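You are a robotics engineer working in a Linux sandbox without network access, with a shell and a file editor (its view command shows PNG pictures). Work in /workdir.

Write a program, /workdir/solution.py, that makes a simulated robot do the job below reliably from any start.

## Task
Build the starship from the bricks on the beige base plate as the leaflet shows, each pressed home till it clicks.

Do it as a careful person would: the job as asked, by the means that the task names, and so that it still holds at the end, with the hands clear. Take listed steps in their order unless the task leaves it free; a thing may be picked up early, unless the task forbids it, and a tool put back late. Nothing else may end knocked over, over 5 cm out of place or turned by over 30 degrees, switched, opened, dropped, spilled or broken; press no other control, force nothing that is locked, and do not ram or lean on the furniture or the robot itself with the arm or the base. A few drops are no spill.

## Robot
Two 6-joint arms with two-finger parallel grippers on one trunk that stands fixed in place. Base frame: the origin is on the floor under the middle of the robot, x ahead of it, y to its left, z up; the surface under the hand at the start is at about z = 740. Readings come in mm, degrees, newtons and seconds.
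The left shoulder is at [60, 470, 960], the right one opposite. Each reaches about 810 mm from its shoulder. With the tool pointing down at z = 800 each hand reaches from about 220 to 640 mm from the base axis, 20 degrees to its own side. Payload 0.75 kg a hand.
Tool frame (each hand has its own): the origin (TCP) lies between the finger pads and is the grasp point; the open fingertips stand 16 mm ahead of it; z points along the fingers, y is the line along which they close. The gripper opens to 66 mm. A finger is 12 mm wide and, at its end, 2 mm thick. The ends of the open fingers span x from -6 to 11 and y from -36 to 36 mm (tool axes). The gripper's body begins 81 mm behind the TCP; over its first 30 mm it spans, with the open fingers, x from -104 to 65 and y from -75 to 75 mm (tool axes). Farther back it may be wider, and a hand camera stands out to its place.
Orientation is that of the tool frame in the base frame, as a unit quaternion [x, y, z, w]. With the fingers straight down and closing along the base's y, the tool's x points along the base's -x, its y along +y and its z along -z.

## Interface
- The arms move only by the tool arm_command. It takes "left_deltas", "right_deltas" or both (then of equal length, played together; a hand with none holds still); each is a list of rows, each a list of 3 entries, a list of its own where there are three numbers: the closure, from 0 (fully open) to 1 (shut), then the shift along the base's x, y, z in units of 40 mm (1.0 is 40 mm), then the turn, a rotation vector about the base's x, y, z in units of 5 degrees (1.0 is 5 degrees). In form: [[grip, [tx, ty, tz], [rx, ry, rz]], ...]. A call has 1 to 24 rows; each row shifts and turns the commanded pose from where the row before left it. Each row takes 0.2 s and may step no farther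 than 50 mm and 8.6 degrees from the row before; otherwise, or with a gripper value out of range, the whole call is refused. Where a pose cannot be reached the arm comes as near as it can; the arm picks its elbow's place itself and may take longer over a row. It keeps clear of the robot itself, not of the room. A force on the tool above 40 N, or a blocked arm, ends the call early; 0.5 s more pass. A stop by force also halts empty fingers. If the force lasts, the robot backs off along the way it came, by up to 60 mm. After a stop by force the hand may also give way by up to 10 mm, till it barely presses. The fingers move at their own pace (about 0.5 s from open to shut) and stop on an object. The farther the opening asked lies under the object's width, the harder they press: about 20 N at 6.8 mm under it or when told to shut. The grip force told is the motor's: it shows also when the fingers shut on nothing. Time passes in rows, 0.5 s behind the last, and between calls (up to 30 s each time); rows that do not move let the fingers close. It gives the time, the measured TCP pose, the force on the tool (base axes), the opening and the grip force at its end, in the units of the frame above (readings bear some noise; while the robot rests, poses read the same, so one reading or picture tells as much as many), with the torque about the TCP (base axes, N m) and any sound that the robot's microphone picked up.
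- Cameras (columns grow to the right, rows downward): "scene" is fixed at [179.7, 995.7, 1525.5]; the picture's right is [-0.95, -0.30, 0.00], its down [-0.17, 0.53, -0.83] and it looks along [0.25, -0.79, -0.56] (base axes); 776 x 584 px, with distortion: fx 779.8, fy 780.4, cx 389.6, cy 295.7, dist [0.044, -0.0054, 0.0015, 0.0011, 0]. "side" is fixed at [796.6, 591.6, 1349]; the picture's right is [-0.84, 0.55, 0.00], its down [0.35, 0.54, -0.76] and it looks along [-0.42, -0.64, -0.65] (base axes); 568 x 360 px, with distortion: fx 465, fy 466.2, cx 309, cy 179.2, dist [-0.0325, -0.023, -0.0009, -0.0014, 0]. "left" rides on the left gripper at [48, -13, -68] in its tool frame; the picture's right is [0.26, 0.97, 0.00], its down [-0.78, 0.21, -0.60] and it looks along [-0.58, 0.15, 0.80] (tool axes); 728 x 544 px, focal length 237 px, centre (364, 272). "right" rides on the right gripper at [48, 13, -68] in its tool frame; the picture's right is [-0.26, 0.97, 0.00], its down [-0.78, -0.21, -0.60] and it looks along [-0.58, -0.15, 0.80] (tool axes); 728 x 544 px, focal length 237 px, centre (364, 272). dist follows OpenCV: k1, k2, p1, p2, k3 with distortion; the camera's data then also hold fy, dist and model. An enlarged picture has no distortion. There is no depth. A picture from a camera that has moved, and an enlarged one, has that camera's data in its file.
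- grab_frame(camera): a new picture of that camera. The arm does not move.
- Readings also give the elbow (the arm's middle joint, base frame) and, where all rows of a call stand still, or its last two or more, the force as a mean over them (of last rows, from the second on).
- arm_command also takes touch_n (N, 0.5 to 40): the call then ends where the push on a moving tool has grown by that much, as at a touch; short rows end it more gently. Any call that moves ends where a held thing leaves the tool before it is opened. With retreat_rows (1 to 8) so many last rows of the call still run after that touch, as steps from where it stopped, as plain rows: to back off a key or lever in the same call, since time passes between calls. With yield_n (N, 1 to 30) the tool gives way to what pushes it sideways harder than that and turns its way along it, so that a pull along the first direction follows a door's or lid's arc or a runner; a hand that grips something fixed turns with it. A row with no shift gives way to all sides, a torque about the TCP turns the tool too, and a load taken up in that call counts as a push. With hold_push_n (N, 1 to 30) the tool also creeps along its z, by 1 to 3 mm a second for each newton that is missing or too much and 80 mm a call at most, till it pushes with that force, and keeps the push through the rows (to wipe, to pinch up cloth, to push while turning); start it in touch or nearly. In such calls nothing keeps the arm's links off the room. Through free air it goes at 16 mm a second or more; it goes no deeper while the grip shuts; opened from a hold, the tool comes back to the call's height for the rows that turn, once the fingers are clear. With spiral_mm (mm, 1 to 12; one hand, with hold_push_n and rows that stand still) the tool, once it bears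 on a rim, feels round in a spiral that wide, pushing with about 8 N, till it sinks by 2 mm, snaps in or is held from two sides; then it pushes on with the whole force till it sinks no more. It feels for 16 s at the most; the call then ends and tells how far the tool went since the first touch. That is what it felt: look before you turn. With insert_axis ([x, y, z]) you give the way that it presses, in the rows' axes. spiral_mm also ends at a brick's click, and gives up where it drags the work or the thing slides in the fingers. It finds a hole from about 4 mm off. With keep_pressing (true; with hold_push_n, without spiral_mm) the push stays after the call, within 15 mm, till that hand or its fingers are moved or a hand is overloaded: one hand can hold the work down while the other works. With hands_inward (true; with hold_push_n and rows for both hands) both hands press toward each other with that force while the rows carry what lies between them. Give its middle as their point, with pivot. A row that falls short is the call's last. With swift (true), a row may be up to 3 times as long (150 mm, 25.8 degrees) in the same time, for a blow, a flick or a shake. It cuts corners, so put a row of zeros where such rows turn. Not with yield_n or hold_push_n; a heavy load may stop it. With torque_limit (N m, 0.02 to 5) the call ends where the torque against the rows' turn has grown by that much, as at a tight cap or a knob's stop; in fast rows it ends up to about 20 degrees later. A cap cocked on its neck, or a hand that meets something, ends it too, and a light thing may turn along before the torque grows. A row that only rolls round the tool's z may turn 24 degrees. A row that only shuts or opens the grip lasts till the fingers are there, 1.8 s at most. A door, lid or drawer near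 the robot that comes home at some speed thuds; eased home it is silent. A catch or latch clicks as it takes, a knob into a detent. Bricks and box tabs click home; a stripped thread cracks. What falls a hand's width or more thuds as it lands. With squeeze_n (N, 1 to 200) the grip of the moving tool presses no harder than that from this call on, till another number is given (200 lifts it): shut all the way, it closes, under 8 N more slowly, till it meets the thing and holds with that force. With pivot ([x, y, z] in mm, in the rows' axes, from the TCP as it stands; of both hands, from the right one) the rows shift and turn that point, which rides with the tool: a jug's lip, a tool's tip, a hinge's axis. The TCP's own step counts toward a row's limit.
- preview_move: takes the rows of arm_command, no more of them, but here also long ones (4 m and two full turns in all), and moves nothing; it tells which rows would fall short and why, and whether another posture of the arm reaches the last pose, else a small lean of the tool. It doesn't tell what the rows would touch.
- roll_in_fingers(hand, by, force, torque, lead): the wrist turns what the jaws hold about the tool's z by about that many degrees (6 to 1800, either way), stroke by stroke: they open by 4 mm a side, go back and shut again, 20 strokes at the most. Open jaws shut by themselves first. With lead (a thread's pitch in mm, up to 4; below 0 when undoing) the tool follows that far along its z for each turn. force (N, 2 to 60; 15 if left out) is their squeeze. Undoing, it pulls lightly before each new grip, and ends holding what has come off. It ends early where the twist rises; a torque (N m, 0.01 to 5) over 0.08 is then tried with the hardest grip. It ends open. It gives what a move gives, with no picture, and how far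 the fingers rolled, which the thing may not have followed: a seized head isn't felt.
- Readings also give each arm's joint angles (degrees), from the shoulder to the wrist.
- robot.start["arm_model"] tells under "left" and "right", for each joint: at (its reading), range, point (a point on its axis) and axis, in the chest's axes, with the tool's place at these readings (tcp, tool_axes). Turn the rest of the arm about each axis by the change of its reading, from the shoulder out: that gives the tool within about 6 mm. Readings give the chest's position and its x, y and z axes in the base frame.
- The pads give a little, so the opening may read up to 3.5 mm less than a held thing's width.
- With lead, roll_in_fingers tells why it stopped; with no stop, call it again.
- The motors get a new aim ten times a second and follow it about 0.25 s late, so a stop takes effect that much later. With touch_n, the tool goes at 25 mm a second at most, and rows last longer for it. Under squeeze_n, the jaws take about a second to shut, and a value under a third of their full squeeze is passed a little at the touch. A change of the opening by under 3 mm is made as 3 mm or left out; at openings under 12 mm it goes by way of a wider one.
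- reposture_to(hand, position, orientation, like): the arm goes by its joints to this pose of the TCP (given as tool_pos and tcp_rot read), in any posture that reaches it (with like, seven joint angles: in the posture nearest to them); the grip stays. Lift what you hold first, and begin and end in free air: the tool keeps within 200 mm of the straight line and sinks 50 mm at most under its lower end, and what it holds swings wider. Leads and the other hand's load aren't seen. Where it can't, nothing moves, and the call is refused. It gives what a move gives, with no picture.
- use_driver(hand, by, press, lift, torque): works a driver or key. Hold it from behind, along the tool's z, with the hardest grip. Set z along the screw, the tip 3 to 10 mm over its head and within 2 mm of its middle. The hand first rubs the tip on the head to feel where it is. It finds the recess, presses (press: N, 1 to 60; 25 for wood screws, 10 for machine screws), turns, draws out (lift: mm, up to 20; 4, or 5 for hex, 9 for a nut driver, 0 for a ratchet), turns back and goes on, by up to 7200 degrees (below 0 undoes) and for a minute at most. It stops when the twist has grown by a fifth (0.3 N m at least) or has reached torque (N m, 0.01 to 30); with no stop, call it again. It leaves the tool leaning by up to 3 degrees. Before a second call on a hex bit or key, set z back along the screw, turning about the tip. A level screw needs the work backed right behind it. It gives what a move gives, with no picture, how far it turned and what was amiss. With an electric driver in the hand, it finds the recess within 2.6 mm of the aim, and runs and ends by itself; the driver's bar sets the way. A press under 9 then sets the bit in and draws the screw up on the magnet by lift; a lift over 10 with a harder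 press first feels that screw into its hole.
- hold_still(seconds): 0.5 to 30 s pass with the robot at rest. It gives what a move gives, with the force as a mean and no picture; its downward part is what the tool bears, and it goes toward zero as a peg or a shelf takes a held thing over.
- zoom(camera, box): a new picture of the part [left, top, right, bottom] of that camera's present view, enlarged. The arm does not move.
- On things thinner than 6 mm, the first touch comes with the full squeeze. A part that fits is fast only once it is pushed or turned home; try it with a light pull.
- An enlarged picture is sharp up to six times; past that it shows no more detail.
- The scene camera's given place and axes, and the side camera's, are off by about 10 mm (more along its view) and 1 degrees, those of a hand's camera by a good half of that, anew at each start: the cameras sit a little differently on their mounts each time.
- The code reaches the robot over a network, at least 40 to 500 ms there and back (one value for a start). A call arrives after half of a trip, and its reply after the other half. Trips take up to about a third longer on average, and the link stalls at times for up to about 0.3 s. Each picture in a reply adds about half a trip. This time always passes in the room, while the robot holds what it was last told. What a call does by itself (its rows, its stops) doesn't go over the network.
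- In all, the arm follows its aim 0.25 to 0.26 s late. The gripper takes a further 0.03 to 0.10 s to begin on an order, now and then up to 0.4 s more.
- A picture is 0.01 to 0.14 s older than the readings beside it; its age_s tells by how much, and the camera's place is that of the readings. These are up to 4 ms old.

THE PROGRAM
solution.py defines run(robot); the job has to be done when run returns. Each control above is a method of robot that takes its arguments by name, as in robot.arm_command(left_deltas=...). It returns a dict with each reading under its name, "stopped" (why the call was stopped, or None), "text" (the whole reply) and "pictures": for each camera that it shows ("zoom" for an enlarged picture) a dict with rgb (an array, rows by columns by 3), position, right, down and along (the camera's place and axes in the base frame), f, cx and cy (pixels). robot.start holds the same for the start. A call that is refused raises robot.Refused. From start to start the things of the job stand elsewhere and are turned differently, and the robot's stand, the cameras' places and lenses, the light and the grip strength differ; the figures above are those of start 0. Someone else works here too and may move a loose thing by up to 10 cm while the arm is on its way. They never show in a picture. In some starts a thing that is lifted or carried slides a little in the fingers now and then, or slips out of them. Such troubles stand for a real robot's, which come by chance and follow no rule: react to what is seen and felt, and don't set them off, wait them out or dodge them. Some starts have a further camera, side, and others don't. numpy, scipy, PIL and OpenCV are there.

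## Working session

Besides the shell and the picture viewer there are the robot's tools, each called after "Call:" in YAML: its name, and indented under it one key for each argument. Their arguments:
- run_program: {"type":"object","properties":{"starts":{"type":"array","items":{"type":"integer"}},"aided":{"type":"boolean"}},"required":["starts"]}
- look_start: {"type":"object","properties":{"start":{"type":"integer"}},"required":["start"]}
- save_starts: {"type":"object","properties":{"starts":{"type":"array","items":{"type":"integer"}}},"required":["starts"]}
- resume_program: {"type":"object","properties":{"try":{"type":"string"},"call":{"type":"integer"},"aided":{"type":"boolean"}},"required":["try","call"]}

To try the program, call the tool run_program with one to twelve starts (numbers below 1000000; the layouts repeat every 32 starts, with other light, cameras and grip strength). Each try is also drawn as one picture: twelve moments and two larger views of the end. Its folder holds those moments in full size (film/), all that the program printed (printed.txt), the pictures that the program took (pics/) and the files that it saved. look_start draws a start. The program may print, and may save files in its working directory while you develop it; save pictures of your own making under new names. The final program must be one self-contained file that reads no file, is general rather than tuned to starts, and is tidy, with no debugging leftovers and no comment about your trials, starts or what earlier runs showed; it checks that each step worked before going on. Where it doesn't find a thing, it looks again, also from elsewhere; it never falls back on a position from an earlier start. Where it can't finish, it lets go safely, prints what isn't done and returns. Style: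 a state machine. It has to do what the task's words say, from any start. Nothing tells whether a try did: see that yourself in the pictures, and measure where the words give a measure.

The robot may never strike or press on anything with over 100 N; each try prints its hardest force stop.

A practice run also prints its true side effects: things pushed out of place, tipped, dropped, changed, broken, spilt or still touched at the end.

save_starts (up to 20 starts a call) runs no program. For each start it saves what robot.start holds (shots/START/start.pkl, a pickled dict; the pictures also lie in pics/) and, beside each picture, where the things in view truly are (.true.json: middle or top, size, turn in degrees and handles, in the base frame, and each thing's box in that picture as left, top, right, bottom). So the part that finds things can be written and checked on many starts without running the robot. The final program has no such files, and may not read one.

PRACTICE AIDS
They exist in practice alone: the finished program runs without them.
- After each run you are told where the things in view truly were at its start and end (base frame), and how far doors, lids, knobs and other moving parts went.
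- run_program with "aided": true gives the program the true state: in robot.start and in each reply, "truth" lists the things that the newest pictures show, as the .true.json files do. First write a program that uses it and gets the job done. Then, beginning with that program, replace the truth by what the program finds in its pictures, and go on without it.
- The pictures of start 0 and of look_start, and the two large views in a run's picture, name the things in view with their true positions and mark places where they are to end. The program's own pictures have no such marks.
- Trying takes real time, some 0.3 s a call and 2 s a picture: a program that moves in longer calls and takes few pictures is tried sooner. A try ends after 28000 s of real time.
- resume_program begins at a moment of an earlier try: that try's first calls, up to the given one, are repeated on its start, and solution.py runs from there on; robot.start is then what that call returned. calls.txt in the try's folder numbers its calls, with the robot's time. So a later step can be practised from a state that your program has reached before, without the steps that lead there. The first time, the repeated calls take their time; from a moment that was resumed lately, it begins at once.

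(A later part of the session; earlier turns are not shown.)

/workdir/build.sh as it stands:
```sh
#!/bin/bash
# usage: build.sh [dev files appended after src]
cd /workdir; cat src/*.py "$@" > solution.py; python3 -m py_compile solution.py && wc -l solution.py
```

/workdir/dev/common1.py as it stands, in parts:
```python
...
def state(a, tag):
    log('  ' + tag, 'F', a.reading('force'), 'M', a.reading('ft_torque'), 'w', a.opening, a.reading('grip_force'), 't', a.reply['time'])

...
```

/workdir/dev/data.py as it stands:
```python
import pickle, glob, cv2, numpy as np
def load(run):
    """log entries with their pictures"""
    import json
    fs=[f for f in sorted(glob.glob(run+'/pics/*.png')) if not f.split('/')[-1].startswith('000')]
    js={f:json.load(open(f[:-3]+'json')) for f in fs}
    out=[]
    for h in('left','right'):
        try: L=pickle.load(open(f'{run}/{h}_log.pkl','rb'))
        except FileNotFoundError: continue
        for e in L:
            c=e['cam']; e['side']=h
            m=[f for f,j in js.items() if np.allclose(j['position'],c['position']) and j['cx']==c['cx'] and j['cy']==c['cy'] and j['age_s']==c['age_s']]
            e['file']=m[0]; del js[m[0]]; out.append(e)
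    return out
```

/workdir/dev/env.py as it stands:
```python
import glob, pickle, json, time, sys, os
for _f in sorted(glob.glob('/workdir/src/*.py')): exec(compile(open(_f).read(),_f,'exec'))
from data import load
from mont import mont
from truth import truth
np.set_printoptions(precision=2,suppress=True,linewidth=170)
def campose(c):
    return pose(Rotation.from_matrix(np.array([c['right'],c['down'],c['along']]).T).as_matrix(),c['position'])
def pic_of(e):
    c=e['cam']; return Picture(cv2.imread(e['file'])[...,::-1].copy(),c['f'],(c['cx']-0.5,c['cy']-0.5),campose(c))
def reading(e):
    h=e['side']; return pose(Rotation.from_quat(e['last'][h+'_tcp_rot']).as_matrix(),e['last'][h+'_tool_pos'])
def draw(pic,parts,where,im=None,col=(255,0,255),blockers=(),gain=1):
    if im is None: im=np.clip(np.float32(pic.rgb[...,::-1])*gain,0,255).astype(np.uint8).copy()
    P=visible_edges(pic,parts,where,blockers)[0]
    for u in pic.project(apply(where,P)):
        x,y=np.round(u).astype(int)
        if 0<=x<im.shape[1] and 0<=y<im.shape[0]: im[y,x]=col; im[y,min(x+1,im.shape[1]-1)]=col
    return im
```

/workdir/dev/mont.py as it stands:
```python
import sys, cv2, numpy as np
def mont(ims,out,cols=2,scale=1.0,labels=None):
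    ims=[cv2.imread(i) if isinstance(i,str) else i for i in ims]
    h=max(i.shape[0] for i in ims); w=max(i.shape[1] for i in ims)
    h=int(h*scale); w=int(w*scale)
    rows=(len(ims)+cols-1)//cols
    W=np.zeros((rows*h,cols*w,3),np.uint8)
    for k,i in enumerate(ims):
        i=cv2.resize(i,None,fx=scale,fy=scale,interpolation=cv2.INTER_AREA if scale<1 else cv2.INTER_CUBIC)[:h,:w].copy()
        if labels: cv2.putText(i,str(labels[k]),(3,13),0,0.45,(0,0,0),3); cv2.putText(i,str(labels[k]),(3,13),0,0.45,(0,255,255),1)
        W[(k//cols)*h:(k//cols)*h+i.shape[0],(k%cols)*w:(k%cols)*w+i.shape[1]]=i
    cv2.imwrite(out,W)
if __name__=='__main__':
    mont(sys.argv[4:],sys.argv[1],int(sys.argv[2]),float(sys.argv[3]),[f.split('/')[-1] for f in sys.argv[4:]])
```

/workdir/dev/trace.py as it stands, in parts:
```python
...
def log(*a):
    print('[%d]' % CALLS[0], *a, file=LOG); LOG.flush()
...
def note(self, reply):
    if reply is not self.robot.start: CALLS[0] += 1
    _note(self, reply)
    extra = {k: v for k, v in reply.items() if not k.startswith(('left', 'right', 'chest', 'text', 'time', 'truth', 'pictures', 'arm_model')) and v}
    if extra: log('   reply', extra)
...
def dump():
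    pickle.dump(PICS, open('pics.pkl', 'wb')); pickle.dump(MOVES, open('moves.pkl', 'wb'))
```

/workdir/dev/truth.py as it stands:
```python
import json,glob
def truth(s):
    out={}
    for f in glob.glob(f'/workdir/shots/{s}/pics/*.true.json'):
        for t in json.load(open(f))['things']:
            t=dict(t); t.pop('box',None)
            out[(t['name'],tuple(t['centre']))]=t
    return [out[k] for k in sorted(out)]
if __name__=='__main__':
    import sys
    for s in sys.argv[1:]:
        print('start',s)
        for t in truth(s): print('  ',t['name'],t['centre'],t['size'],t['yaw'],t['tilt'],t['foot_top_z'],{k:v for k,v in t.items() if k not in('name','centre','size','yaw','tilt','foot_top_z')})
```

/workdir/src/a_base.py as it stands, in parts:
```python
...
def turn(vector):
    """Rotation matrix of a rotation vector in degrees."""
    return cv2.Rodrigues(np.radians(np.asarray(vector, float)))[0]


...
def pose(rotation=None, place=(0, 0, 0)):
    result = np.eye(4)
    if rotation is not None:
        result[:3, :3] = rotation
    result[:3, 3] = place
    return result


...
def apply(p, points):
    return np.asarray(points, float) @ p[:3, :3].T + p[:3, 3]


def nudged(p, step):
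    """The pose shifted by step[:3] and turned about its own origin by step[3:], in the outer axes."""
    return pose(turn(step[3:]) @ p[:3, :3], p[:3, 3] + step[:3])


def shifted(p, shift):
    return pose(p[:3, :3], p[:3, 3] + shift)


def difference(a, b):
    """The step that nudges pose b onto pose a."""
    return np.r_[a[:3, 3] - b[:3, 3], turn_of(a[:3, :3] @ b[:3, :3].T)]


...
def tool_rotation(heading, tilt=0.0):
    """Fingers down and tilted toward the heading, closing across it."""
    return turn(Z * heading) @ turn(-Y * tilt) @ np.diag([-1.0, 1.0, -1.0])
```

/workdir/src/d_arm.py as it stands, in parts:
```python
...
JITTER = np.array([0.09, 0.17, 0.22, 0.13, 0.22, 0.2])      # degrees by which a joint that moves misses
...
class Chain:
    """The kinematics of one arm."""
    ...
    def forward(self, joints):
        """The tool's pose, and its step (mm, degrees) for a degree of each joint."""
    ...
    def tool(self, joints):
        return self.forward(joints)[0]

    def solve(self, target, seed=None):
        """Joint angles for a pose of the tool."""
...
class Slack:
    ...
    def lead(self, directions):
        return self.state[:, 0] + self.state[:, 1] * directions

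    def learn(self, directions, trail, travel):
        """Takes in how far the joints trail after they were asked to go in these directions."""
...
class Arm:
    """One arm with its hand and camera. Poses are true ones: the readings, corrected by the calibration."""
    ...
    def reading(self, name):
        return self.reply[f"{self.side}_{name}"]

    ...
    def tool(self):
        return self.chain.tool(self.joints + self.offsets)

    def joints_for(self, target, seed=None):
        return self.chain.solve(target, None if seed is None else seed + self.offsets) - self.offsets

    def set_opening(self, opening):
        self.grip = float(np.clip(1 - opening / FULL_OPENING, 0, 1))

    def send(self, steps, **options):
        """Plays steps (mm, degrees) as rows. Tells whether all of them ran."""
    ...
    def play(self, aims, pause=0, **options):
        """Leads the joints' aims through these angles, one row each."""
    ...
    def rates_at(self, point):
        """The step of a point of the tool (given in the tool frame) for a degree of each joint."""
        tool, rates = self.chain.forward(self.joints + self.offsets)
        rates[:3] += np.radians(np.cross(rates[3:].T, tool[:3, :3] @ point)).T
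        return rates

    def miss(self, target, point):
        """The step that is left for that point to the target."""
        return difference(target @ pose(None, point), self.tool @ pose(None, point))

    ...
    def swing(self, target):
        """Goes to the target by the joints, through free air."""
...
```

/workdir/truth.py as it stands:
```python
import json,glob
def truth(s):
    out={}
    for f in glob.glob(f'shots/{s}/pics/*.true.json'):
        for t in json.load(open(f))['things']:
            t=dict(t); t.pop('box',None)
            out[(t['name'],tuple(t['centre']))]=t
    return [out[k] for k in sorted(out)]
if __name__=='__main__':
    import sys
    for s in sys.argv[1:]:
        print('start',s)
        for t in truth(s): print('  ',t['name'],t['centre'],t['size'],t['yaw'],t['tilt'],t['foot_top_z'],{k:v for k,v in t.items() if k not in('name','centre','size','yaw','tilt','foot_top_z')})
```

```bash
cd /workdir/dev; cat > an7b.py <<'EOF'
from env import *
st=pickle.load(open('/workdir/shots/0/start.pkl','rb')); ch=Chain(st,'left')
post=((480, -35, 30, 0), (560, -45, -40, 5), (630, -45, 10, 20))
for s in (6,0,7):
  o=pickle.load(open('/workdir/runs/016_start%d/cyc.pkl'%s,'rb'))
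  for di in (1,4,5):
    E=[]
    for pi in range(3):
        R=[r for r in o if r[0]==pi and r[1]==di]; RT=turn(Z*post[pi][1])
        q=np.array([r[5] for r in R]); J=ch.forward(q.mean(0))[1]
        dq=np.array([np.linalg.solve(J,np.r_[RT@r[3],0,0,0]) for r in R]); e=q-dq; e-=e[1:].mean(0); E.append(e[1:])
        if s==0 and di==4 and pi<2: print(np.c_[dq,e].round(2))
    E=np.array(E); print(s,di,'sd',np.sqrt((E**2).mean((0,1))).round(3),'corr sh/el',np.corrcoef(E[...,1].ravel(),E[...,2].ravel())[0,1].round(2),np.corrcoef(E[...,4].ravel(),E[...,2].ravel())[0,1].round(2), np.corrcoef(E[...,0].ravel(),E[...,5].ravel())[0,1].round(2))
EOF
python3 an7b.py; cat exp4.py exp5.py
```

```text
6 1 sd [0.07 0.09 0.15 0.03 0.09 0.08] corr sh/el -0.9 -0.87 0.77
6 4 sd [0.04 0.12 0.22 0.02 0.12 0.06] corr sh/el -0.96 -0.87 0.41
6 5 sd [0.05 0.12 0.23 0.04 0.14 0.06] corr sh/el -0.94 -0.95 0.61
0 1 sd [0.08 0.13 0.23 0.04 0.14 0.07] corr sh/el -0.78 -0.72 0.77
[[-0.   -0.   -0.    0.    0.    0.   -0.02  0.19 -0.18 -0.04  0.18  0.01]
 [ 0.02  0.21 -0.19 -0.   -0.02  0.02 -0.02  0.15 -0.13 -0.03  0.12 -0.01]
 [ 0.07 -0.39  0.38 -0.    0.01  0.07  0.01 -0.   -0.68 -0.01  0.13  0.03]
 [-0.04  0.08 -0.36  0.    0.27 -0.04  0.11  0.16 -0.06 -0.05  0.1   0.14]
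 [-0.09  0.07  0.18  0.   -0.26 -0.1  -0.06  0.11 -0.22 -0.02  0.12 -0.07]
 [ 0.01  0.05  0.16 -0.   -0.21  0.01 -0.01 -0.04  0.08 -0.   -0.15 -0.  ]
 [ 0.04 -0.05 -0.09 -0.    0.15  0.04  0.05  0.05  0.13 -0.04 -0.01  0.07]
 [-0.08  0.15 -0.35  0.    0.19 -0.08  0.04 -0.11  0.38  0.01 -0.15  0.01]
 [ 0.09  0.27 -0.21 -0.   -0.06  0.09  0.05 -0.15  0.23  0.06  0.06  0.02]
 [-0.1   0.01 -0.04  0.    0.03 -0.1  -0.08 -0.14  0.09  0.03  0.04 -0.09]
 [ 0.11 -0.29  0.41 -0.   -0.12  0.11 -0.07 -0.02  0.18  0.05 -0.25 -0.1 ]]
[[-0.   -0.   -0.    0.    0.    0.    0.04 -0.35  0.52  0.02 -0.05  0.07]
 [-0.02  0.17 -0.28 -0.    0.11 -0.01 -0.   -0.23  0.46  0.03 -0.16 -0.  ]
 [ 0.09  0.32 -0.42 -0.01  0.09  0.1  -0.09 -0.16  0.28  0.05 -0.08 -0.1 ]
 [-0.08 -0.19  0.48  0.01 -0.28 -0.1   0.07 -0.07  0.06  0.02  0.06  0.09]
 [-0.13  0.16 -0.    0.02 -0.15 -0.15  0.07 -0.07  0.01 -0.02 -0.04  0.07]
 [ 0.03  0.2  -0.26 -0.    0.05  0.04  0.07 -0.02  0.   -0.04  0.02 -0.01]
 [-0.07 -0.27  0.23  0.01  0.04 -0.07 -0.04 -0.03  0.05 -0.02 -0.14 -0.03]
 [-0.07  0.08 -0.34 -0.    0.26 -0.05  0.08 -0.16  0.11 -0.01 -0.08  0.07]
 [-0.09  0.01 -0.24  0.    0.24 -0.08 -0.05  0.03 -0.05 -0.03  0.04 -0.02]
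 [ 0.13  0.31 -0.51 -0.02  0.2   0.15 -0.11  0.4  -0.43  0.03  0.14 -0.12]
 [ 0.03  0.33 -0.49 -0.01  0.16  0.04  0.01  0.3  -0.48 -0.02  0.24  0.05]]
0 4 sd [0.07 0.17 0.28 0.03 0.14 0.07] corr sh/el -0.83 -0.77 0.88
0 5 sd [0.11 0.18 0.32 0.02 0.22 0.12] corr sh/el -0.8 -0.82 0.85
7 1 sd [0.07 0.12 0.19 0.03 0.12 0.07] corr sh/el -0.61 -0.73 0.74
7 4 sd [0.06 0.17 0.28 0.03 0.15 0.07] corr sh/el -0.9 -0.84 0.91
7 5 sd [0.12 0.17 0.32 0.04 0.18 0.15] corr sh/el -0.89 -0.89 0.96

def run(robot):
    a = Arm(robot, 'right'); D = []
    def rec(tag, step): D.append((tag, np.array(step), a.joints.copy(), np.r_[a.reading('force'), a.reading('ft_torque')], a.reply['time'], a.reading('tool_pos'), a.reading('tcp_rot')))
    a.swing(pose(tool_rotation(40, 8), [430, -130, 900])); rec('swing', np.zeros(6)); E = np.eye(6)
    for j, big, small in ((5, 1.5, .08), (4, 1.5, .08), (3, 1.5, .08), (0, 12, .3), (1, 12, .3), (2, 20, .3)):
        for sgn in (1, -1):
            a.send([E[j] * big * sgn / 6] * 6); rec('big%d' % j, E[j] * big * sgn)
            for k in range(26):
                a.send([E[j] * small * sgn]); rec('s%d' % j, E[j] * small * sgn)
    pickle.dump(D, open('ident.pkl', 'wb'))

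def run(robot):
    a = Arm(robot, 'right'); D = []
    def rec(tag, step): D.append((tag, np.array(step), a.joints.copy(), np.r_[a.reading('force'), a.reading('ft_torque')], a.reply['time'], a.reading('tool_pos'), a.reading('tcp_rot')))
    def rows(zs, side=(0, 0)):
        r = np.zeros((len(zs), 6)); r[:, 2] = zs; r[0, :2] = side; return r
    for T in (pose(tool_rotation(10, 6), [450, -60, 830]),):
        a.swing(T); a.send(rows([-5] * 3))
        designs = {'A': ([15, 15], [-12, -12, -3, -3]), 'B': ([15, 15], [-13, -13, -2, -2]), 'C': ([15, 15], [-10, -10, -5, -5]),
                   'D': ([15, 15], [-8, -8, -2, -2, -2, -2, -2, -2, -2]), 'E': ([15, 15], [-12, -12] + [-.5] * 12), 'F': ([15, 15], [-15, -15])}
        for name, (up, down) in designs.items():
            for k in range(9):
                a.send(rows(up)); rec('up', 0); a.send(rows(down + [0])); rec(name, [0, 0])
            for k in range(9):
                s = np.array([[.3, 0], [0, .3], [-.4, .2], [.5, -.5], [-.2, -.2], [1, 0], [0, -1], [-.6, .6], [-.6, .6]][k])
                a.send(rows(up, s)); rec('up', 0); a.send(rows(down + [0])); rec(name + 's', s)
    pickle.dump(D, open('ident.pkl', 'wb'))
```

```bash
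cd /workdir/dev; cat > an7c.py <<'EOF'
from env import *
for f in sorted(glob.glob('/workdir/runs/014*/ident.pkl')):
    D=pickle.load(open(f,'rb')); print(f)
    for tag in ('D','Ds','F','Fs'):
        P=np.array([d[5] for d in D if d[0]==tag]); S=np.cumsum([np.r_[d[1],0] for d in D if d[0]==tag],0)
        print(tag); print((P-S-P[0]).T)
D=pickle.load(open('/workdir/runs/013_start6/ident.pkl','rb'))
for tag in ('s0','s1'):
    P=np.array([d[5] for d in D if d[0]==tag]); print(tag); print((P-P[0])[:,int(tag[1])].round(1))
EOF
python3 an7c.py
```

```text
/workdir/runs/014_start13/ident.pkl
D
[[ 0.   0.5  0.1  0.  -0.2 -0.1 -0.3 -0.1 -0.4]
 [ 0.   0.4  0.2  0.2  0.1  0.6  0.5  0.5  0.4]
 [ 0.   0.  -0.7 -0.5 -0.4  0.  -0.6 -0.4  0. ]]
Ds
[[-0.3 -0.2  0.2 -0.7 -0.4 -0.9 -1.3 -0.4  0.2]
 [ 0.   0.  -0.3 -0.1  0.1  0.5  0.8  0.3 -0.1]
 [ 0.  -0.2 -0.5 -0.1  0.  -0.4 -0.4  0.5  0.1]]
F
[[ 0.   0.6  0.4  0.1 -0.1  0.3 -0.1 -0.3 -0.4]
 [ 0.   0.5  0.5  0.4 -0.1  0.4 -0.1  0.  -0.1]
 [ 0.   2.6  1.7  1.4  0.9  2.1  1.8  1.   1.4]]
Fs
[[-0.3  0.   0.7  0.7 -0.4 -0.8 -1.4 -0.4  0.2]
 [ 0.   0.3  0.   0.9  0.4  0.7  0.8  0.6  0.1]
 [ 0.   1.   0.6  1.4  1.5  0.9  0.5  0.6  0.7]]
/workdir/runs/014_start6/ident.pkl
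D
[[ 0.   0.3 -0.2  0.3 -0.1  0.2  0.1 -0.1  0.3]
 [ 0.   0.3 -0.1  0.4  0.   0.4  0.3  0.3  0.6]
 [ 0.  -0.2 -0.7  0.6 -0.1 -0.4  0.3 -0.1  0.4]]
Ds
[[-0.3 -0.4  0.  -0.7 -0.3 -1.  -1.  -0.6  0.4]
 [ 0.  -0.1 -0.3 -0.2  0.   0.1  0.2 -0.2 -0.6]
 [ 0.  -0.1  0.5  0.1  0.3  0.  -0.6 -1.  -0.3]]
F
[[ 0.   0.1 -0.2  0.2  0.   0.   0.   0.3  0.5]
 [ 0.   0.5 -0.1  0.4  0.3  0.1  0.4  0.7  1. ]
 [ 0.  -0.2  0.1  0.  -0.2 -0.1  1.2  0.   0.3]]
Fs
[[-0.3 -0.4 -0.4 -0.7 -1.3 -2.  -1.8 -1.  -0.4]
 [ 0.  -0.5 -1.4 -0.6 -1.2 -0.6 -0.4 -0.9 -1.6]
 [ 0.   0.1  0.8  0.7  0.5  0.5  2.1  1.3  0.3]]
s0
[ 0.   0.6  0.7  0.9  2.   2.1  2.2  2.7  2.8  2.9  3.1  3.2  3.3  3.6  4.4  4.6  4.9  5.7  5.9  6.1  6.2  6.5  6.7  7.5  7.6  7.8 -1.8 -1.8 -3.1 -3.2 -3.2 -3.5 -3.5
 -3.6 -4.  -4.1 -4.9 -5.  -5.8 -5.9 -6.  -6.  -6.9 -7.7 -7.7 -7.8 -7.8 -7.9 -8.8 -9.7 -9.8 -9.8]
s1
[ 0.   0.3  1.1  1.2  1.4  1.5  1.6  2.   2.3  2.6  3.   3.8  3.9  4.   4.5  4.6  4.6  4.8  5.6  5.7  6.2  7.   7.1  7.2  7.3  7.8 -1.5 -2.1 -2.7 -3.4 -3.5 -3.5 -3.9
 -4.3 -4.4 -4.8 -4.9 -5.3 -5.4 -5.8 -6.  -6.5 -6.6 -6.6 -7.1 -7.9 -8.4 -8.4 -8.4 -9.1 -9.2 -9.6]
```

```bash
cd /workdir/dev; cat > an7d.py <<'EOF'
from env import *
D=pickle.load(open('/workdir/runs/013_start6/ident.pkl','rb'))
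st=pickle.load(open('/workdir/shots/0/start.pkl','rb')); ch=Chain(st,'right')
for tag in ('s0','s1','s5'):
    L=[d for d in D if d[0]==tag][:26]; q=np.array([d[2] for d in L]); J=ch.forward(q[0])[1]
    print(tag,'per step',np.linalg.solve(J,L[0][1]).round(3))
    print((np.diff(q,axis=0).T*100).round().astype(int))
    print('F', np.array([d[3] for d in L]).T[:3].round(1))
EOF
python3 an7d.py
```

```text
s0 per step [-0.02  0.04 -0.07  0.    0.03 -0.03]
[[-11  -1   0  -1   0  -1 -10   0   0  -3   0   1  -3 -10   0   0 -11   0   0  -1   0  -1 -13   0  -1]
 [ -1   0   8  25   1   0   1   1   0  15   0   2   2   8   4   7   3   7   6   1   5   9  -3   7   1]
 [  1  -1 -15 -43  -2  -1  -7  -2  -2  -6  -2  -3  -5 -16  -7 -10  -7  -9  -9  -1  -9 -11  -1  -6  -4]
 [  0   0   0   0   0   0   1   0   0   1   0  -2   1   1   0   0   0   2   0   0   0   0   0   2   0]
 [  1   0  12  17  -1   0  12  -1   0   1   0  -1   1  11   1   2   4   2   2  -1   1   6   2   0   1]
 [-11   0   0  -1   0   0 -10   0   0  -1   0   1  -7 -10   0   0 -11  -1   0   0   0   0 -11  -5  -1]]
F [[-4.9 -5.1 -3.4 -4.7 -4.5 -5.6 -4.7 -4.6 -4.5 -4.3 -4.4 -5.7 -4.2 -5.8 -4.8 -4.9 -4.8 -5.5 -5.1 -4.6 -4.5 -5.3 -5.5 -4.5 -5.1 -5.5]
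 [-4.6 -4.  -4.3 -4.3 -4.  -4.5 -4.4 -3.2 -3.4 -4.7 -4.8 -4.6 -4.1 -4.7 -4.4 -4.8 -4.6 -4.9 -4.3 -4.5 -4.  -4.  -4.3 -3.6 -4.3 -5.3]
 [-0.7 -0.6 -0.9 -0.9 -0.3 -0.4 -0.3 -1.3 -0.2 -0.3 -0.8  0.  -1.3  0.3 -1.3 -0.9 -0.3 -0.6 -1.1  0.5  0.  -1.3 -0.7 -0.3 -0.8 -0.7]]
s1 per step [ 0.03  0.04 -0.07 -0.    0.03  0.03]
[[  5   1   0   3   0   1   6   4   1   8   2   0   1   6   1   2   3   8   0   8   2   1   0   0   6]
 [  1  18   2   1   2   1   2   6   0   1  21   2   0   6   1   6   1   5   0   0  21   4   0   0   7]
 [ -4 -29  -5  -4  -5  -1  -5  -3  -7  -3 -32  -4  -1  -9  -4   2  -3 -10  -2   1 -32  -7  -2  -2  -6]
 [ -2   0   0   1   0   0   0  -1  -2  -7   1   0   0   0   0  -1  -1   0   0   1  -2   0   0   0   0]
 [  4   7   3   5   3  -1   7   0  -1   2  12   1   0   6   4  -2   2   1   0   0   9   8   0   0   2]
 [  8   0   0   1   0   0   3   7   1   5   1   0   0   3   0   6   2   9   0   4   6   0   0   0   3]]
F [[-3.7 -4.4 -5.1 -4.8 -5.2 -4.6 -4.9 -4.4 -3.9 -3.8 -4.6 -5.7 -4.6 -4.9 -4.2 -4.7 -4.8 -4.2 -4.1 -5.  -5.3 -4.5 -5.1 -4.6 -4.6 -4.7]
 [-3.5 -4.6 -4.9 -4.7 -4.5 -4.7 -4.5 -4.6 -4.  -4.7 -4.6 -3.6 -3.4 -4.1 -5.5 -5.2 -4.9 -4.6 -4.3 -4.7 -5.1 -5.9 -5.  -4.1 -4.5 -4.3]
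 [-0.9 -0.4 -0.1 -0.8 -0.9  0.3 -0.9  0.3 -0.2 -0.8  0.1 -0.9  0.1 -0.8 -0.8  0.1  0.2 -0.2 -0.4 -0.3 -0.4 -0.4  0.2 -0.3 -0.4 -0.8]]
s5 per step [-0.01 -0.    0.    0.01 -0.   -0.09]
[[ -1   1  -1  -2   1  -1  -1   0   0   0   0  -1   1   0   0  -1   0  -1  -1   0   0   0  -1  -1  -1]
 [  1   1   1   3  -1   1   2   0   4   0   0   1  -2   2   0   2   2   2  -1   1  -2   1   1   1  -1]
 [ -1  -1  -1  -3   2  -2  -4   0  -4   0   0  -1   3  -2   0  -3  -3  -2   1   0   3   0   0   0   1]
 [  0   0   0   6  -2   8   0   0   0   0   0   0   2   0   0   0   0   2   0   5   0   0   2   2   0]
 [ -1   0  -1   3  -3  -1   3   0  -3   0   0  -1  -5  -2   0   1   3  -1   0  -1  -3  -1  -1  -1   0]
 [  0   0   0  -2   1 -58   0   0   0   0   0   0 -61   0   0   0   0   6   0 -57   0   0   5  -1   0]]
F [[-2.4 -1.9 -2.  -2.  -2.1 -1.9 -2.3 -2.2 -1.7 -2.2 -2.1 -1.5 -2.2 -2.1 -2.7 -2.3 -2.3 -2.5 -1.1 -0.6 -0.4 -1.   0.5 -0.8  0.3  0.1]
 [-1.9 -2.2 -2.6 -1.8 -2.7 -1.8 -2.  -1.4 -2.3 -2.2 -2.1 -1.7 -0.8 -2.4 -1.2 -2.  -2.2 -1.2 -0.8 -0.5  0.4  0.8 -1.2 -0.1  0.6  0.2]
 [ 0.4  1.9  0.5  0.2  1.5  0.7  0.8  0.5  0.7 -0.1  1.  -0.1 -0.8  0.  -0.8  0.   0.7  1.   1.   0.1  0.9  1.8  0.5  1.3  1.3  0.1]]
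```

```bash
cd /workdir; cat > dev/exp8.py <<'EOF'

def run(robot):
    a = Arm(robot, 'left'); out = []
    a.set_opening(15); u = np.zeros(3)
    def rec(tag): out.append((tag, u.copy(), RT.T @ (apply(a.tool, [2.8, 0, 19]) - T[:3, 3]), a.joints.copy(), a.reply['time'], np.r_[a.reading('force'), a.reading('ft_torque')]))
    def wait(tag, n, zero=False):
        for k in range(n):
            if zero: a.send([np.zeros(6)] * 2)
            else: a.note(robot.hold_still(seconds=1.0))
            rec(tag)
    def step(tag, d, n=1):
        nonlocal u
        u = u + d; a.send([np.r_[RT @ d, 0, 0, 0] / n] * n); rec(tag)
    for pi, (D, bearing, dh, tilt) in enumerate(((520, -40, 30, 0),)):
        RT = turn(Z * bearing)
        T = pose(tool_rotation(bearing + dh, tilt), np.r_[a.chain.shoulder[:2], 812] + RT @ [D, 0, 0])
        a.swing(shifted(T, RT @ [-15, 10, 40])); step('down', np.array([15, -10, -40.]), 5); wait('down', 24)
        a.note(robot.hold_still(seconds=30)); rec('relax'); wait('zero', 8, True)
        for tag, d in (('r+2', [2, 0, 0]), ('r-4', [-4, 0, 0]), ('t+1.5', [0, 1.5, 0]), ('t-1.5', [0, -1.5, 0]), ('t-1.2', [0, -1.2, 0]), ('z-4', [0, 0, -4]), ('z+8', [0, 0, 8]), ('z-4', [0, 0, -4])):
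            step(tag, np.array(d, float)); wait(tag, 9)
        for k in range(14): step('zz', np.array([0, 0, 2.0 * (-1) ** k])); wait('zz', 2)
    pickle.dump(out, open('cyc.pkl', 'wb'))
EOF
./build.sh dev/trace.py dev/exp8.py
```

```text
931 solution.py
```

Call:
run_program:
  starts: [0,6]
  aided: true

```text
start 0: the program ran to its end; ended at 270 s after 157 calls; force stops 0; side effects: none; picture: runs/017_start0/film.png
truly, at the start (base frame, mm): beige base plate middle [450.0, 104.0, 751.0], turned 63.0 degrees; dark grey two-by-four brick middle [354.0, -260.0, 755.0], turned -74.0 degrees; dark grey two-by-four brick middle [499.0, -225.0, 755.0], turned 4.0 degrees; white two-by-three sloped brick middle [582.0, -1.0, 755.0], turned -33.0 degrees; white two-by-four brick middle [325.0, 52.0, 751.0], turned 133.0 degrees; white two-by-four brick middle [303.0, -51.0, 746.0], turned 133.0 degrees; red two-by-two sloped brick middle [432.0, 213.0, 755.0], turned 6.0 degrees; red two-by-two sloped brick middle [335.0, -333.0, 746.0], turned 66.0 degrees; grey two-by-six brick middle [548.0, -109.0, 755.0], turned -44.0 degrees; grey two-by-six brick middle [483.0, 220.0, 755.0], turned 87.0 degrees; black two-by-two brick middle [427.0, 271.0, 755.0], turned -90.0 degrees; white two-by-three brick middle [283.0, -154.0, 746.0], turned 157.0 degrees; white two-by-two sloped brick middle [472.0, -32.0, 755.0], turned 172.0 degrees; black round brick middle [468.0, -151.0, 755.0], turned 102.0 degrees; black round brick middle [458.0, 268.0, 755.0], turned 19.0 degrees; red two-by-four brick middle [304.0, 151.0, 746.0], turned -113.0 degrees
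truly, at the end (base frame, mm): beige base plate middle [450.0, 104.0, 751.0], turned 63.0 degrees; dark grey two-by-four brick middle [354.0, -260.0, 755.0], turned -74.0 degrees; dark grey two-by-four brick middle [499.0, -225.0, 755.0], turned 4.0 degrees; white two-by-three sloped brick middle [582.0, -1.0, 755.0], turned -33.0 degrees; white two-by-four brick middle [325.0, 52.0, 751.0], turned 133.0 degrees; white two-by-four brick middle [303.0, -51.0, 746.0], turned 133.0 degrees; red two-by-two sloped brick middle [432.0, 213.0, 755.0], turned 6.0 degrees; red two-by-two sloped brick middle [335.0, -333.0, 746.0], turned 66.0 degrees; grey two-by-six brick middle [548.0, -109.0, 755.0], turned -44.0 degrees; grey two-by-six brick middle [483.0, 220.0, 755.0], turned 87.0 degrees; black two-by-two brick middle [427.0, 271.0, 755.0], turned -90.0 degrees; white two-by-three brick middle [283.0, -154.0, 746.0], turned 157.0 degrees; white two-by-two sloped brick middle [472.0, -32.0, 755.0], turned 172.0 degrees; black round brick middle [468.0, -151.0, 755.0], turned 102.0 degrees; black round brick middle [458.0, 268.0, 755.0], turned 19.0 degrees; red two-by-four brick middle [304.0, 151.0, 746.0], turned -113.0 degrees

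start 6: the program ran to its end; ended at 251 s after 157 calls; force stops 0; side effects: none; picture: runs/017_start6/film.png
truly, at the start (base frame, mm): beige base plate middle [462.0, -41.0, 751.0], turned -88.0 degrees; dark grey two-by-four brick middle [351.0, 30.0, 755.0], turned 168.0 degrees; dark grey two-by-four brick middle [304.0, -25.0, 746.0], turned 137.0 degrees; white two-by-three sloped brick middle [282.0, -96.0, 746.0], turned -95.0 degrees; white two-by-four brick middle [429.0, -128.0, 755.0], turned 148.0 degrees; white two-by-four brick middle [577.0, -314.0, 755.0], turned 68.0 degrees; red two-by-two sloped brick middle [429.0, 124.0, 755.0], turned -92.0 degrees; red two-by-two sloped brick middle [569.0, -98.0, 755.0], turned 144.0 degrees; grey two-by-six brick middle [500.0, -217.0, 755.0], turned 46.0 degrees; grey two-by-six brick middle [488.0, 145.0, 755.0], turned 2.0 degrees; black two-by-two brick middle [427.0, 171.0, 755.0], turned -90.0 degrees; white two-by-three brick middle [425.0, -338.0, 755.0], turned -131.0 degrees; white two-by-two sloped brick middle [297.0, 237.0, 746.0], turned -52.0 degrees; black round brick middle [446.0, -421.0, 746.0], turned 35.0 degrees; black round brick middle [480.0, 188.0, 755.0], turned 95.0 degrees; red two-by-four brick middle [515.0, 318.0, 746.0], turned -69.0 degrees
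truly, at the end (base frame, mm): beige base plate middle [462.0, -41.0, 751.0], turned -88.0 degrees; dark grey two-by-four brick middle [351.0, 30.0, 755.0], turned 168.0 degrees; dark grey two-by-four brick middle [304.0, -25.0, 746.0], turned 137.0 degrees; white two-by-three sloped brick middle [282.0, -96.0, 746.0], turned -95.0 degrees; white two-by-four brick middle [429.0, -128.0, 755.0], turned 148.0 degrees; white two-by-four brick middle [577.0, -314.0, 755.0], turned 68.0 degrees; red two-by-two sloped brick middle [429.0, 124.0, 755.0], turned -92.0 degrees; red two-by-two sloped brick middle [569.0, -98.0, 755.0], turned 144.0 degrees; grey two-by-six brick middle [500.0, -217.0, 755.0], turned 46.0 degrees; grey two-by-six brick middle [488.0, 145.0, 755.0], turned 2.0 degrees; black two-by-two brick middle [427.0, 171.0, 755.0], turned -90.0 degrees; white two-by-three brick middle [425.0, -338.0, 755.0], turned -131.0 degrees; white two-by-two sloped brick middle [297.0, 237.0, 746.0], turned -52.0 degrees; black round brick middle [446.0, -421.0, 746.0], turned 35.0 degrees; black round brick middle [480.0, 188.0, 755.0], turned 95.0 degrees; red two-by-four brick middle [515.0, 318.0, 746.0], turned -69.0 degrees
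```

```bash
cd /workdir; cat > dev/an8.py <<'EOF'
import pickle,numpy as np,glob,sys
np.set_printoptions(precision=2,suppress=True,linewidth=220)
for f in sorted(glob.glob('runs/%s_*/cyc.pkl'%sys.argv[1])):
    o=pickle.load(open(f,'rb')); print(f)
    groups=[]
    for k,r in enumerate(o):
        if not groups or groups[-1][0]!=r[0]: groups.append((r[0],[]))
        groups[-1][1].append(k)
    for tag,ks in groups:
        ref=o[max(ks[0]-1,0)]
        if tag=='down': ks=ks[::2]
        print(tag,'dt %.1f'%(o[ks[-1]][4]-ref[4]))
        P=np.array([o[k][2]-ref[2] for k in ks]); Q=np.array([o[k][3]-ref[3] for k in ks])
        for n,row in zip('rtz',P.T): print('  ',n,' '.join('%d'%round(v*100) for v in row))
        if tag in('down','relax','r-4','z+8'):
            for n in (0,1,2,4): print('  q%d'%n,' '.join('%d'%round(v*100) for v in Q[:,n]))
EOF
python3 dev/an8.py 017
```

```text
runs/017_start0/cyc.pkl
down dt 40.2
   r 0 108 154 185 196 225 252 253 259 251 227 220 219
   t 0 -15 -20 -21 -37 -39 -56 -56 -64 -70 -76 -84 -84
   z 0 10 -2 -11 -50 -61 -61 -81 -101 -111 -131 -151 -161
  q0 0 2 2 3 5 6 7 7 8 9 8 7 7
  q1 0 6 11 15 21 27 29 34 37 37 38 41 42
  q2 0 -14 -21 -27 -29 -39 -43 -48 -49 -48 -46 -47 -47
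  q4 0 -11 -16 -17 -21 -19 -20 -17 -19 -19 -16 -15 -16
relax dt 30.7
   r -20
   t -28
   z -80
  q0 2
  q1 9
  q2 -1
  q4 0
zero dt 8.7
   r 0 0 -8 -8 -8 -8 -8 -8
   t 0 0 -6 -6 -6 -6 -6 -6
   z 0 0 -10 -10 -10 -10 -10 -10
r+2 dt 15.9
   r 179 200 214 221 235 246 246 254 260 260
   t 0 5 4 10 9 43 43 49 42 42
   z 149 149 149 159 149 130 130 119 119 109
r-4 dt 16.1
   r -408 -430 -444 -458 -459 -465 -521 -519 -519 -525
   t -17 -8 -5 -4 -3 4 9 8 8 15
   z -458 -478 -488 -488 -488 -488 -488 -488 -489 -478
  q0 0 0 1 1 0 -1 -1 -3 -3 -3
  q1 -1 -2 -4 -5 -7 -8 -12 -13 -16 -19
  q2 99 106 112 114 117 118 127 128 135 138
  q4 -49 -53 -57 -56 -59 -59 -55 -57 -65 -66
t+1.5 dt 16.0
   r 3 31 39 37 38 46 47 47 55 55
   t 42 118 124 124 124 131 145 145 151 151
   z 0 -10 0 11 30 40 60 70 80 80
t-1.5 dt 15.9
   r 1 17 32 46 52 53 61 68 59 59
   t 0 0 -1 -3 -10 -10 -4 -11 -18 -18
   z 10 30 39 49 59 69 79 89 99 99
t-1.2 dt 16.0
   r -9 -33 -41 -49 -85 -93 -101 -101 -108 -108
   t -126 -146 -152 -159 -163 -169 -175 -175 -182 -182
   z -1 -11 -11 -21 -21 -21 -30 -30 -30 -20
z-4 dt 15.9
   r 78 106 98 98 83 91 83 82 82 74
   t -6 -8 -14 -14 -13 -35 -41 -41 -41 -48
   z -1 -41 -60 -70 -80 -62 -72 -82 -92 -92
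z+8 dt 16.0
   r -278 -246 -226 -194 -163 -149 -126 -111 -95 -100
   t -1 -2 -11 -14 12 10 2 1 -1 20
   z 64 113 154 194 224 253 273 303 323 353
  q0 -1 0 1 1 -2 -2 0 0 -1 -3
  q1 4 1 -2 -3 -4 -6 -7 -9 -11 -14
  q2 -20 -26 -27 -35 -40 -42 -43 -46 -47 -46
  q4 102 104 104 109 109 110 107 110 108 111
z-4 dt 15.9
   r 53 53 55 54 54 46 46 46 46 47
   t -12 -12 -12 -12 -12 -19 -19 -19 -19 -19
   z 10 10 -1 -1 -1 -1 -1 -1 0 -1
zz dt 59.3
   r 0 0 -7 -7 -1 -8 8 16 29 43 30 22 8 1 -14 -14 -15 -29 -29 -45 -53 -19 -35 -57 -57 -72 -79 -79 -94 -94 -86 -72 -57 -49 -49 -48 -53 -45 -46 -46 -44 -44
   t 0 0 8 8 0 -6 -7 0 -15 -17 -15 -22 -21 -27 -26 -26 -26 -25 -25 -24 -31 -34 -31 -36 -36 -35 -41 -41 -40 -40 -34 -35 -36 -45 -45 -45 -37 -30 -30 -30 -30 -30
   z 0 10 10 10 10 0 0 20 30 39 19 9 9 9 9 9 10 10 0 10 10 -1 -21 -31 -31 -31 -31 -31 -40 -40 -41 -21 -10 0 -11 -22 -32 -22 -21 -21 -22 -22
runs/017_start6/cyc.pkl
down dt 37.4
   r 0 110 153 139 166 180 194 215 221 219 225 232 225
   t 0 -17 -37 -49 -66 -67 -82 -92 -102 -130 -137 -146 -152
   z 0 0 1 -21 -31 -41 -51 -61 -70 -81 -91 -101 -110
  q0 0 1 2 4 5 5 7 7 6 9 10 11 12
  q1 0 7 11 11 16 19 23 25 27 29 31 34 34
  q2 0 -13 -21 -17 -25 -29 -34 -36 -37 -38 -39 -44 -43
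  q4 0 -13 -14 -18 -17 -17 -15 -19 -20 -19 -20 -18 -18
relax dt 30.5
   r -13
   t -33
   z -120
  q0 5
  q1 15
  q2 -4
  q4 -2
zero dt 7.7
   r 0 0 0 6 6 -1 -1 -1
   t 0 0 0 -8 -8 -14 -14 -14
   z 0 0 -10 -10 -10 -10 -10 -10
r+2 dt 14.8
   r 100 123 151 165 202 200 215 222 228 228
   t -24 -19 -21 -23 -19 -19 -20 -14 -21 -21
   z 140 150 160 160 178 179 179 179 170 170
r-4 dt 14.8
   r -377 -400 -406 -420 -437 -437 -463 -463 -477 -477
   t 12 6 0 1 1 1 5 5 6 6
   z -368 -378 -389 -389 -388 -378 -398 -398 -388 -388
  q0 0 1 1 1 0 0 1 1 1 1
  q1 -2 -4 -6 -7 -9 -11 -12 -12 -16 -16
  q2 82 88 93 95 101 101 107 107 112 112
  q4 -29 -32 -37 -36 -38 -37 -39 -39 -41 -41
t+1.5 dt 14.8
   r 29 23 16 10 9 3 12 6 6 9
   t -2 5 13 20 20 28 34 42 42 57
   z -1 0 0 10 10 10 9 19 19 19
t-1.5 dt 14.8
   r 0 -7 -7 -1 -1 26 26 26 32 25
   t 0 -6 -6 -14 -14 -30 -30 -30 -38 -44
   z 0 10 10 20 21 31 31 40 40 50
t-1.2 dt 14.7
   r -1 13 20 -2 5 5 11 11 13 20
   t -14 -31 -38 -44 -52 -52 -59 -59 -58 -66
   z 0 0 10 20 30 30 39 39 40 40
z-4 dt 15.0
   r 114 115 108 107 93 89 88 81 80 76
   t 10 10 3 3 -9 -9 -9 -15 -15 6
   z 0 -21 -31 -50 -51 -71 -81 -91 -101 -131
z+8 dt 14.8
   r -266 -272 -267 -253 -214 -207 -193 -199 -199 -192
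   t -5 -11 -33 -36 -31 -38 -40 -32 -32 -40
   z 4 43 63 94 124 153 173 193 213 233
  q0 3 4 6 4 5 6 6 5 5 6
  q1 1 -4 -6 -8 -8 -10 -11 -14 -17 -19
  q2 -3 -1 -2 -4 -11 -12 -14 -13 -11 -12
  q4 73 76 77 79 80 82 82 84 84 85
z-4 dt 14.7
   r 90 108 122 136 136 152 154 160 168 168
   t -8 -9 -11 -12 -12 -13 -12 -20 -13 -13
   z 9 9 9 10 10 9 9 9 9 9
zz dt 54.3
   r -8 -8 -22 -7 -21 -29 -30 -44 -58 -58 -51 -51 -45 -37 -30 -30 -45 -52 -59 -66 -84 -83 -75 -68 -67 -60 -53 -53 -45 -31 -39 -45 -53 -59 -67 -81 -81 -81 -81 -88 -88 -88
   t -6 -6 -5 -6 -5 -12 -12 -10 -9 -9 -17 -17 -24 -18 -26 -26 -25 -31 -24 -30 -30 -30 -36 -30 -30 -38 -45 -45 -39 -40 -47 -39 -45 -38 -44 -43 -43 -43 -43 -35 -35 -35
   z 0 0 0 -1 -11 -21 -30 -30 -31 -31 -31 -31 -30 -11 -1 -1 -11 -21 -31 -31 -30 -20 -30 -30 -31 -10 0 0 18 28 18 29 29 29 19 10 10 19 19 19 19 19
```

```bash
cd /workdir; cat > dev/exp9.py <<'EOF'

WIG = np.array([0, 0.25, 0, 0, 0, 0])
def go(a, path, dwell=2):
    start = a.joints
    d = np.sign(np.diff([start, *path], axis=0).round(3))
    aims = list(path + a.slack.lead(d)); edge = aims[-1]; rest = path[-1] + a.slack.lead(0)
    wig = WIG * (1 if d[-1][1] == 0 else 0)
    aims[-1] = edge + wig
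    aims += [edge - wig * (-1) ** k for k in range(dwell)] + [rest - WIG, rest]
    a.play(np.array(aims))
    a.slack.learn(d[-1], edge - a.joints, np.abs(a.joints - start)[1:5].sum())

def line(a, target, stride):
    start, path = a.tool, [a.joints]
    step = difference(target, start); count = int(max(np.linalg.norm(step[:3]) / stride, np.linalg.norm(step[3:]) / 6)) + 1
    for k in range(1, count + 1): path.append(a.joints_for(nudged(start, step * k / count), path[-1]))
    return np.array(path[1:])

def run(robot):
    a = Arm(robot, 'left'); out = []; rng = np.random.default_rng(0)
    JITTER[:] = [0.06, 0.12, 0.16, 0.04, 0.08, 0.08]
    a.set_opening(15); P = np.array([2.8, 0, 19])
    for pi, (D, bearing, dh, tilt) in enumerate(((480, -35, 30, 0), (560, -45, -40, 5), (630, -45, 10, 20))):
        RT = turn(Z * bearing)
        T = pose(tool_rotation(bearing + dh, tilt), np.r_[a.chain.shoulder[:2], 812] + RT @ [D, 0, 0])
        a.swing(shifted(T, [0, 0, 60]))
        for trial in range(7):
            go(a, line(a, shifted(T, RT @ [-6, 3, 25]), 20), 0)
            go(a, line(a, T, 6))
            log('hover', RT.T @ a.miss(T, P)[:3], a.miss(T, P)[3:], 'slack', a.slack.state.T.ravel())
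            goal = apply(a.tool, P) + np.r_[rng.uniform(-1.5, 1.5, 2), -3]
            def err():
                R = a.rates_at(P)[:3]; e = goal - apply(a.tool, P)
                return e - R[:, 1] * e[2] / R[2, 1], R
            seq = []
            for k in range(9):
                e, R = err(); seq.append((RT.T @ e)[:2])
                if np.linalg.norm(e) < 0.15 or k == 8: break
                s = np.linalg.solve(R[:, [1, 3, 4]], e); dq = np.zeros(6); dq[3:5] = s[1:] * (np.abs(s[1:]) > 0.025)
                q0 = a.joints.copy(); go(a, np.array([a.joints + dq]))
                out.append(('n', pi, dq, a.joints - q0))
            q0, z0 = a.joints.copy(), a.tool[2, 3]
            a.play(a.aim + np.outer([.4, .8, 1.1, 1.3], [0, 1, 0, 0, 0, 0]))
            e, R = err(); out.append(('d', pi, RT.T @ e, a.joints - q0, seq))
            log('  ', ' '.join('%.2f,%.2f' % tuple(s) for s in seq), '=>', (RT.T @ e)[:2], 'dz %.1f' % (a.tool[2, 3] - z0), a.joints - q0)
    pickle.dump(out, open('cyc.pkl', 'wb'))
EOF
./build.sh dev/trace.py dev/exp9.py
```

```text
955 solution.py
```

Call:
run_program:
  starts: [0,6]
  aided: true

```text
start 0: the program ran to its end; ended at 368 s after 213 calls; force stops 0; side effects: none; picture: runs/018_start0/film.png
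truly, at the start (base frame, mm): beige base plate middle [450.0, 104.0, 751.0], turned 63.0 degrees; dark grey two-by-four brick middle [354.0, -260.0, 755.0], turned -74.0 degrees; dark grey two-by-four brick middle [499.0, -225.0, 755.0], turned 4.0 degrees; white two-by-three sloped brick middle [582.0, -1.0, 755.0], turned -33.0 degrees; white two-by-four brick middle [325.0, 52.0, 751.0], turned 133.0 degrees; white two-by-four brick middle [303.0, -51.0, 746.0], turned 133.0 degrees; red two-by-two sloped brick middle [432.0, 213.0, 755.0], turned 6.0 degrees; red two-by-two sloped brick middle [335.0, -333.0, 746.0], turned 66.0 degrees; grey two-by-six brick middle [548.0, -109.0, 755.0], turned -44.0 degrees; grey two-by-six brick middle [483.0, 220.0, 755.0], turned 87.0 degrees; black two-by-two brick middle [427.0, 271.0, 755.0], turned -90.0 degrees; white two-by-three brick middle [283.0, -154.0, 746.0], turned 157.0 degrees; white two-by-two sloped brick middle [472.0, -32.0, 755.0], turned 172.0 degrees; black round brick middle [468.0, -151.0, 755.0], turned 102.0 degrees; black round brick middle [458.0, 268.0, 755.0], turned 19.0 degrees; red two-by-four brick middle [304.0, 151.0, 746.0], turned -113.0 degrees
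truly, at the end (base frame, mm): beige base plate middle [450.0, 104.0, 751.0], turned 63.0 degrees; dark grey two-by-four brick middle [354.0, -263.0, 754.0], turned -73.0 degrees; dark grey two-by-four brick middle [499.0, -225.0, 755.0], turned 4.0 degrees; white two-by-three sloped brick middle [582.0, -1.0, 755.0], turned -33.0 degrees; white two-by-four brick middle [325.0, 52.0, 751.0], turned 133.0 degrees; white two-by-four brick middle [303.0, -51.0, 746.0], turned 133.0 degrees; red two-by-two sloped brick middle [432.0, 213.0, 755.0], turned 6.0 degrees; red two-by-two sloped brick middle [335.0, -333.0, 746.0], turned 66.0 degrees; grey two-by-six brick middle [548.0, -109.0, 755.0], turned -44.0 degrees; grey two-by-six brick middle [520.0, 283.0, 755.0], turned 86.0 degrees; black two-by-two brick middle [427.0, 271.0, 755.0], turned -90.0 degrees; white two-by-three brick middle [283.0, -154.0, 746.0], turned 157.0 degrees; white two-by-two sloped brick middle [472.0, -32.0, 755.0], turned 172.0 degrees; black round brick middle [468.0, -151.0, 755.0], turned 102.0 degrees; black round brick middle [458.0, 268.0, 755.0], turned 19.0 degrees; red two-by-four brick middle [304.0, 151.0, 746.0], turned -113.0 degrees

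start 6: the program ran to its end; ended at 337 s after 210 calls; force stops 0; side effects: none; picture: runs/018_start6/film.png
truly, at the start (base frame, mm): beige base plate middle [462.0, -41.0, 751.0], turned -88.0 degrees; dark grey two-by-four brick middle [351.0, 30.0, 755.0], turned 168.0 degrees; dark grey two-by-four brick middle [304.0, -25.0, 746.0], turned 137.0 degrees; white two-by-three sloped brick middle [282.0, -96.0, 746.0], turned -95.0 degrees; white two-by-four brick middle [429.0, -128.0, 755.0], turned 148.0 degrees; white two-by-four brick middle [577.0, -314.0, 755.0], turned 68.0 degrees; red two-by-two sloped brick middle [429.0, 124.0, 755.0], turned -92.0 degrees; red two-by-two sloped brick middle [569.0, -98.0, 755.0], turned 144.0 degrees; grey two-by-six brick middle [500.0, -217.0, 755.0], turned 46.0 degrees; grey two-by-six brick middle [488.0, 145.0, 755.0], turned 2.0 degrees; black two-by-two brick middle [427.0, 171.0, 755.0], turned -90.0 degrees; white two-by-three brick middle [425.0, -338.0, 755.0], turned -131.0 degrees; white two-by-two sloped brick middle [297.0, 237.0, 746.0], turned -52.0 degrees; black round brick middle [446.0, -421.0, 746.0], turned 35.0 degrees; black round brick middle [480.0, 188.0, 755.0], turned 95.0 degrees; red two-by-four brick middle [515.0, 318.0, 746.0], turned -69.0 degrees
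truly, at the end (base frame, mm): beige base plate middle [462.0, -41.0, 751.0], turned -88.0 degrees; dark grey two-by-four brick middle [351.0, 30.0, 755.0], turned 168.0 degrees; dark grey two-by-four brick middle [304.0, -25.0, 746.0], turned 137.0 degrees; white two-by-three sloped brick middle [282.0, -96.0, 746.0], turned -95.0 degrees; white two-by-four brick middle [429.0, -128.0, 755.0], turned 148.0 degrees; white two-by-four brick middle [577.0, -314.0, 755.0], turned 68.0 degrees; red two-by-two sloped brick middle [429.0, 124.0, 755.0], turned -92.0 degrees; red two-by-two sloped brick middle [569.0, -98.0, 755.0], turned 144.0 degrees; grey two-by-six brick middle [500.0, -217.0, 755.0], turned 46.0 degrees; grey two-by-six brick middle [488.0, 145.0, 755.0], turned 2.0 degrees; black two-by-two brick middle [427.0, 171.0, 755.0], turned -90.0 degrees; white two-by-three brick middle [425.0, -338.0, 755.0], turned -131.0 degrees; white two-by-two sloped brick middle [297.0, 237.0, 746.0], turned -52.0 degrees; black round brick middle [446.0, -421.0, 746.0], turned 35.0 degrees; black round brick middle [480.0, 188.0, 755.0], turned 95.0 degrees; red two-by-four brick middle [515.0, 318.0, 746.0], turned -69.0 degrees
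```

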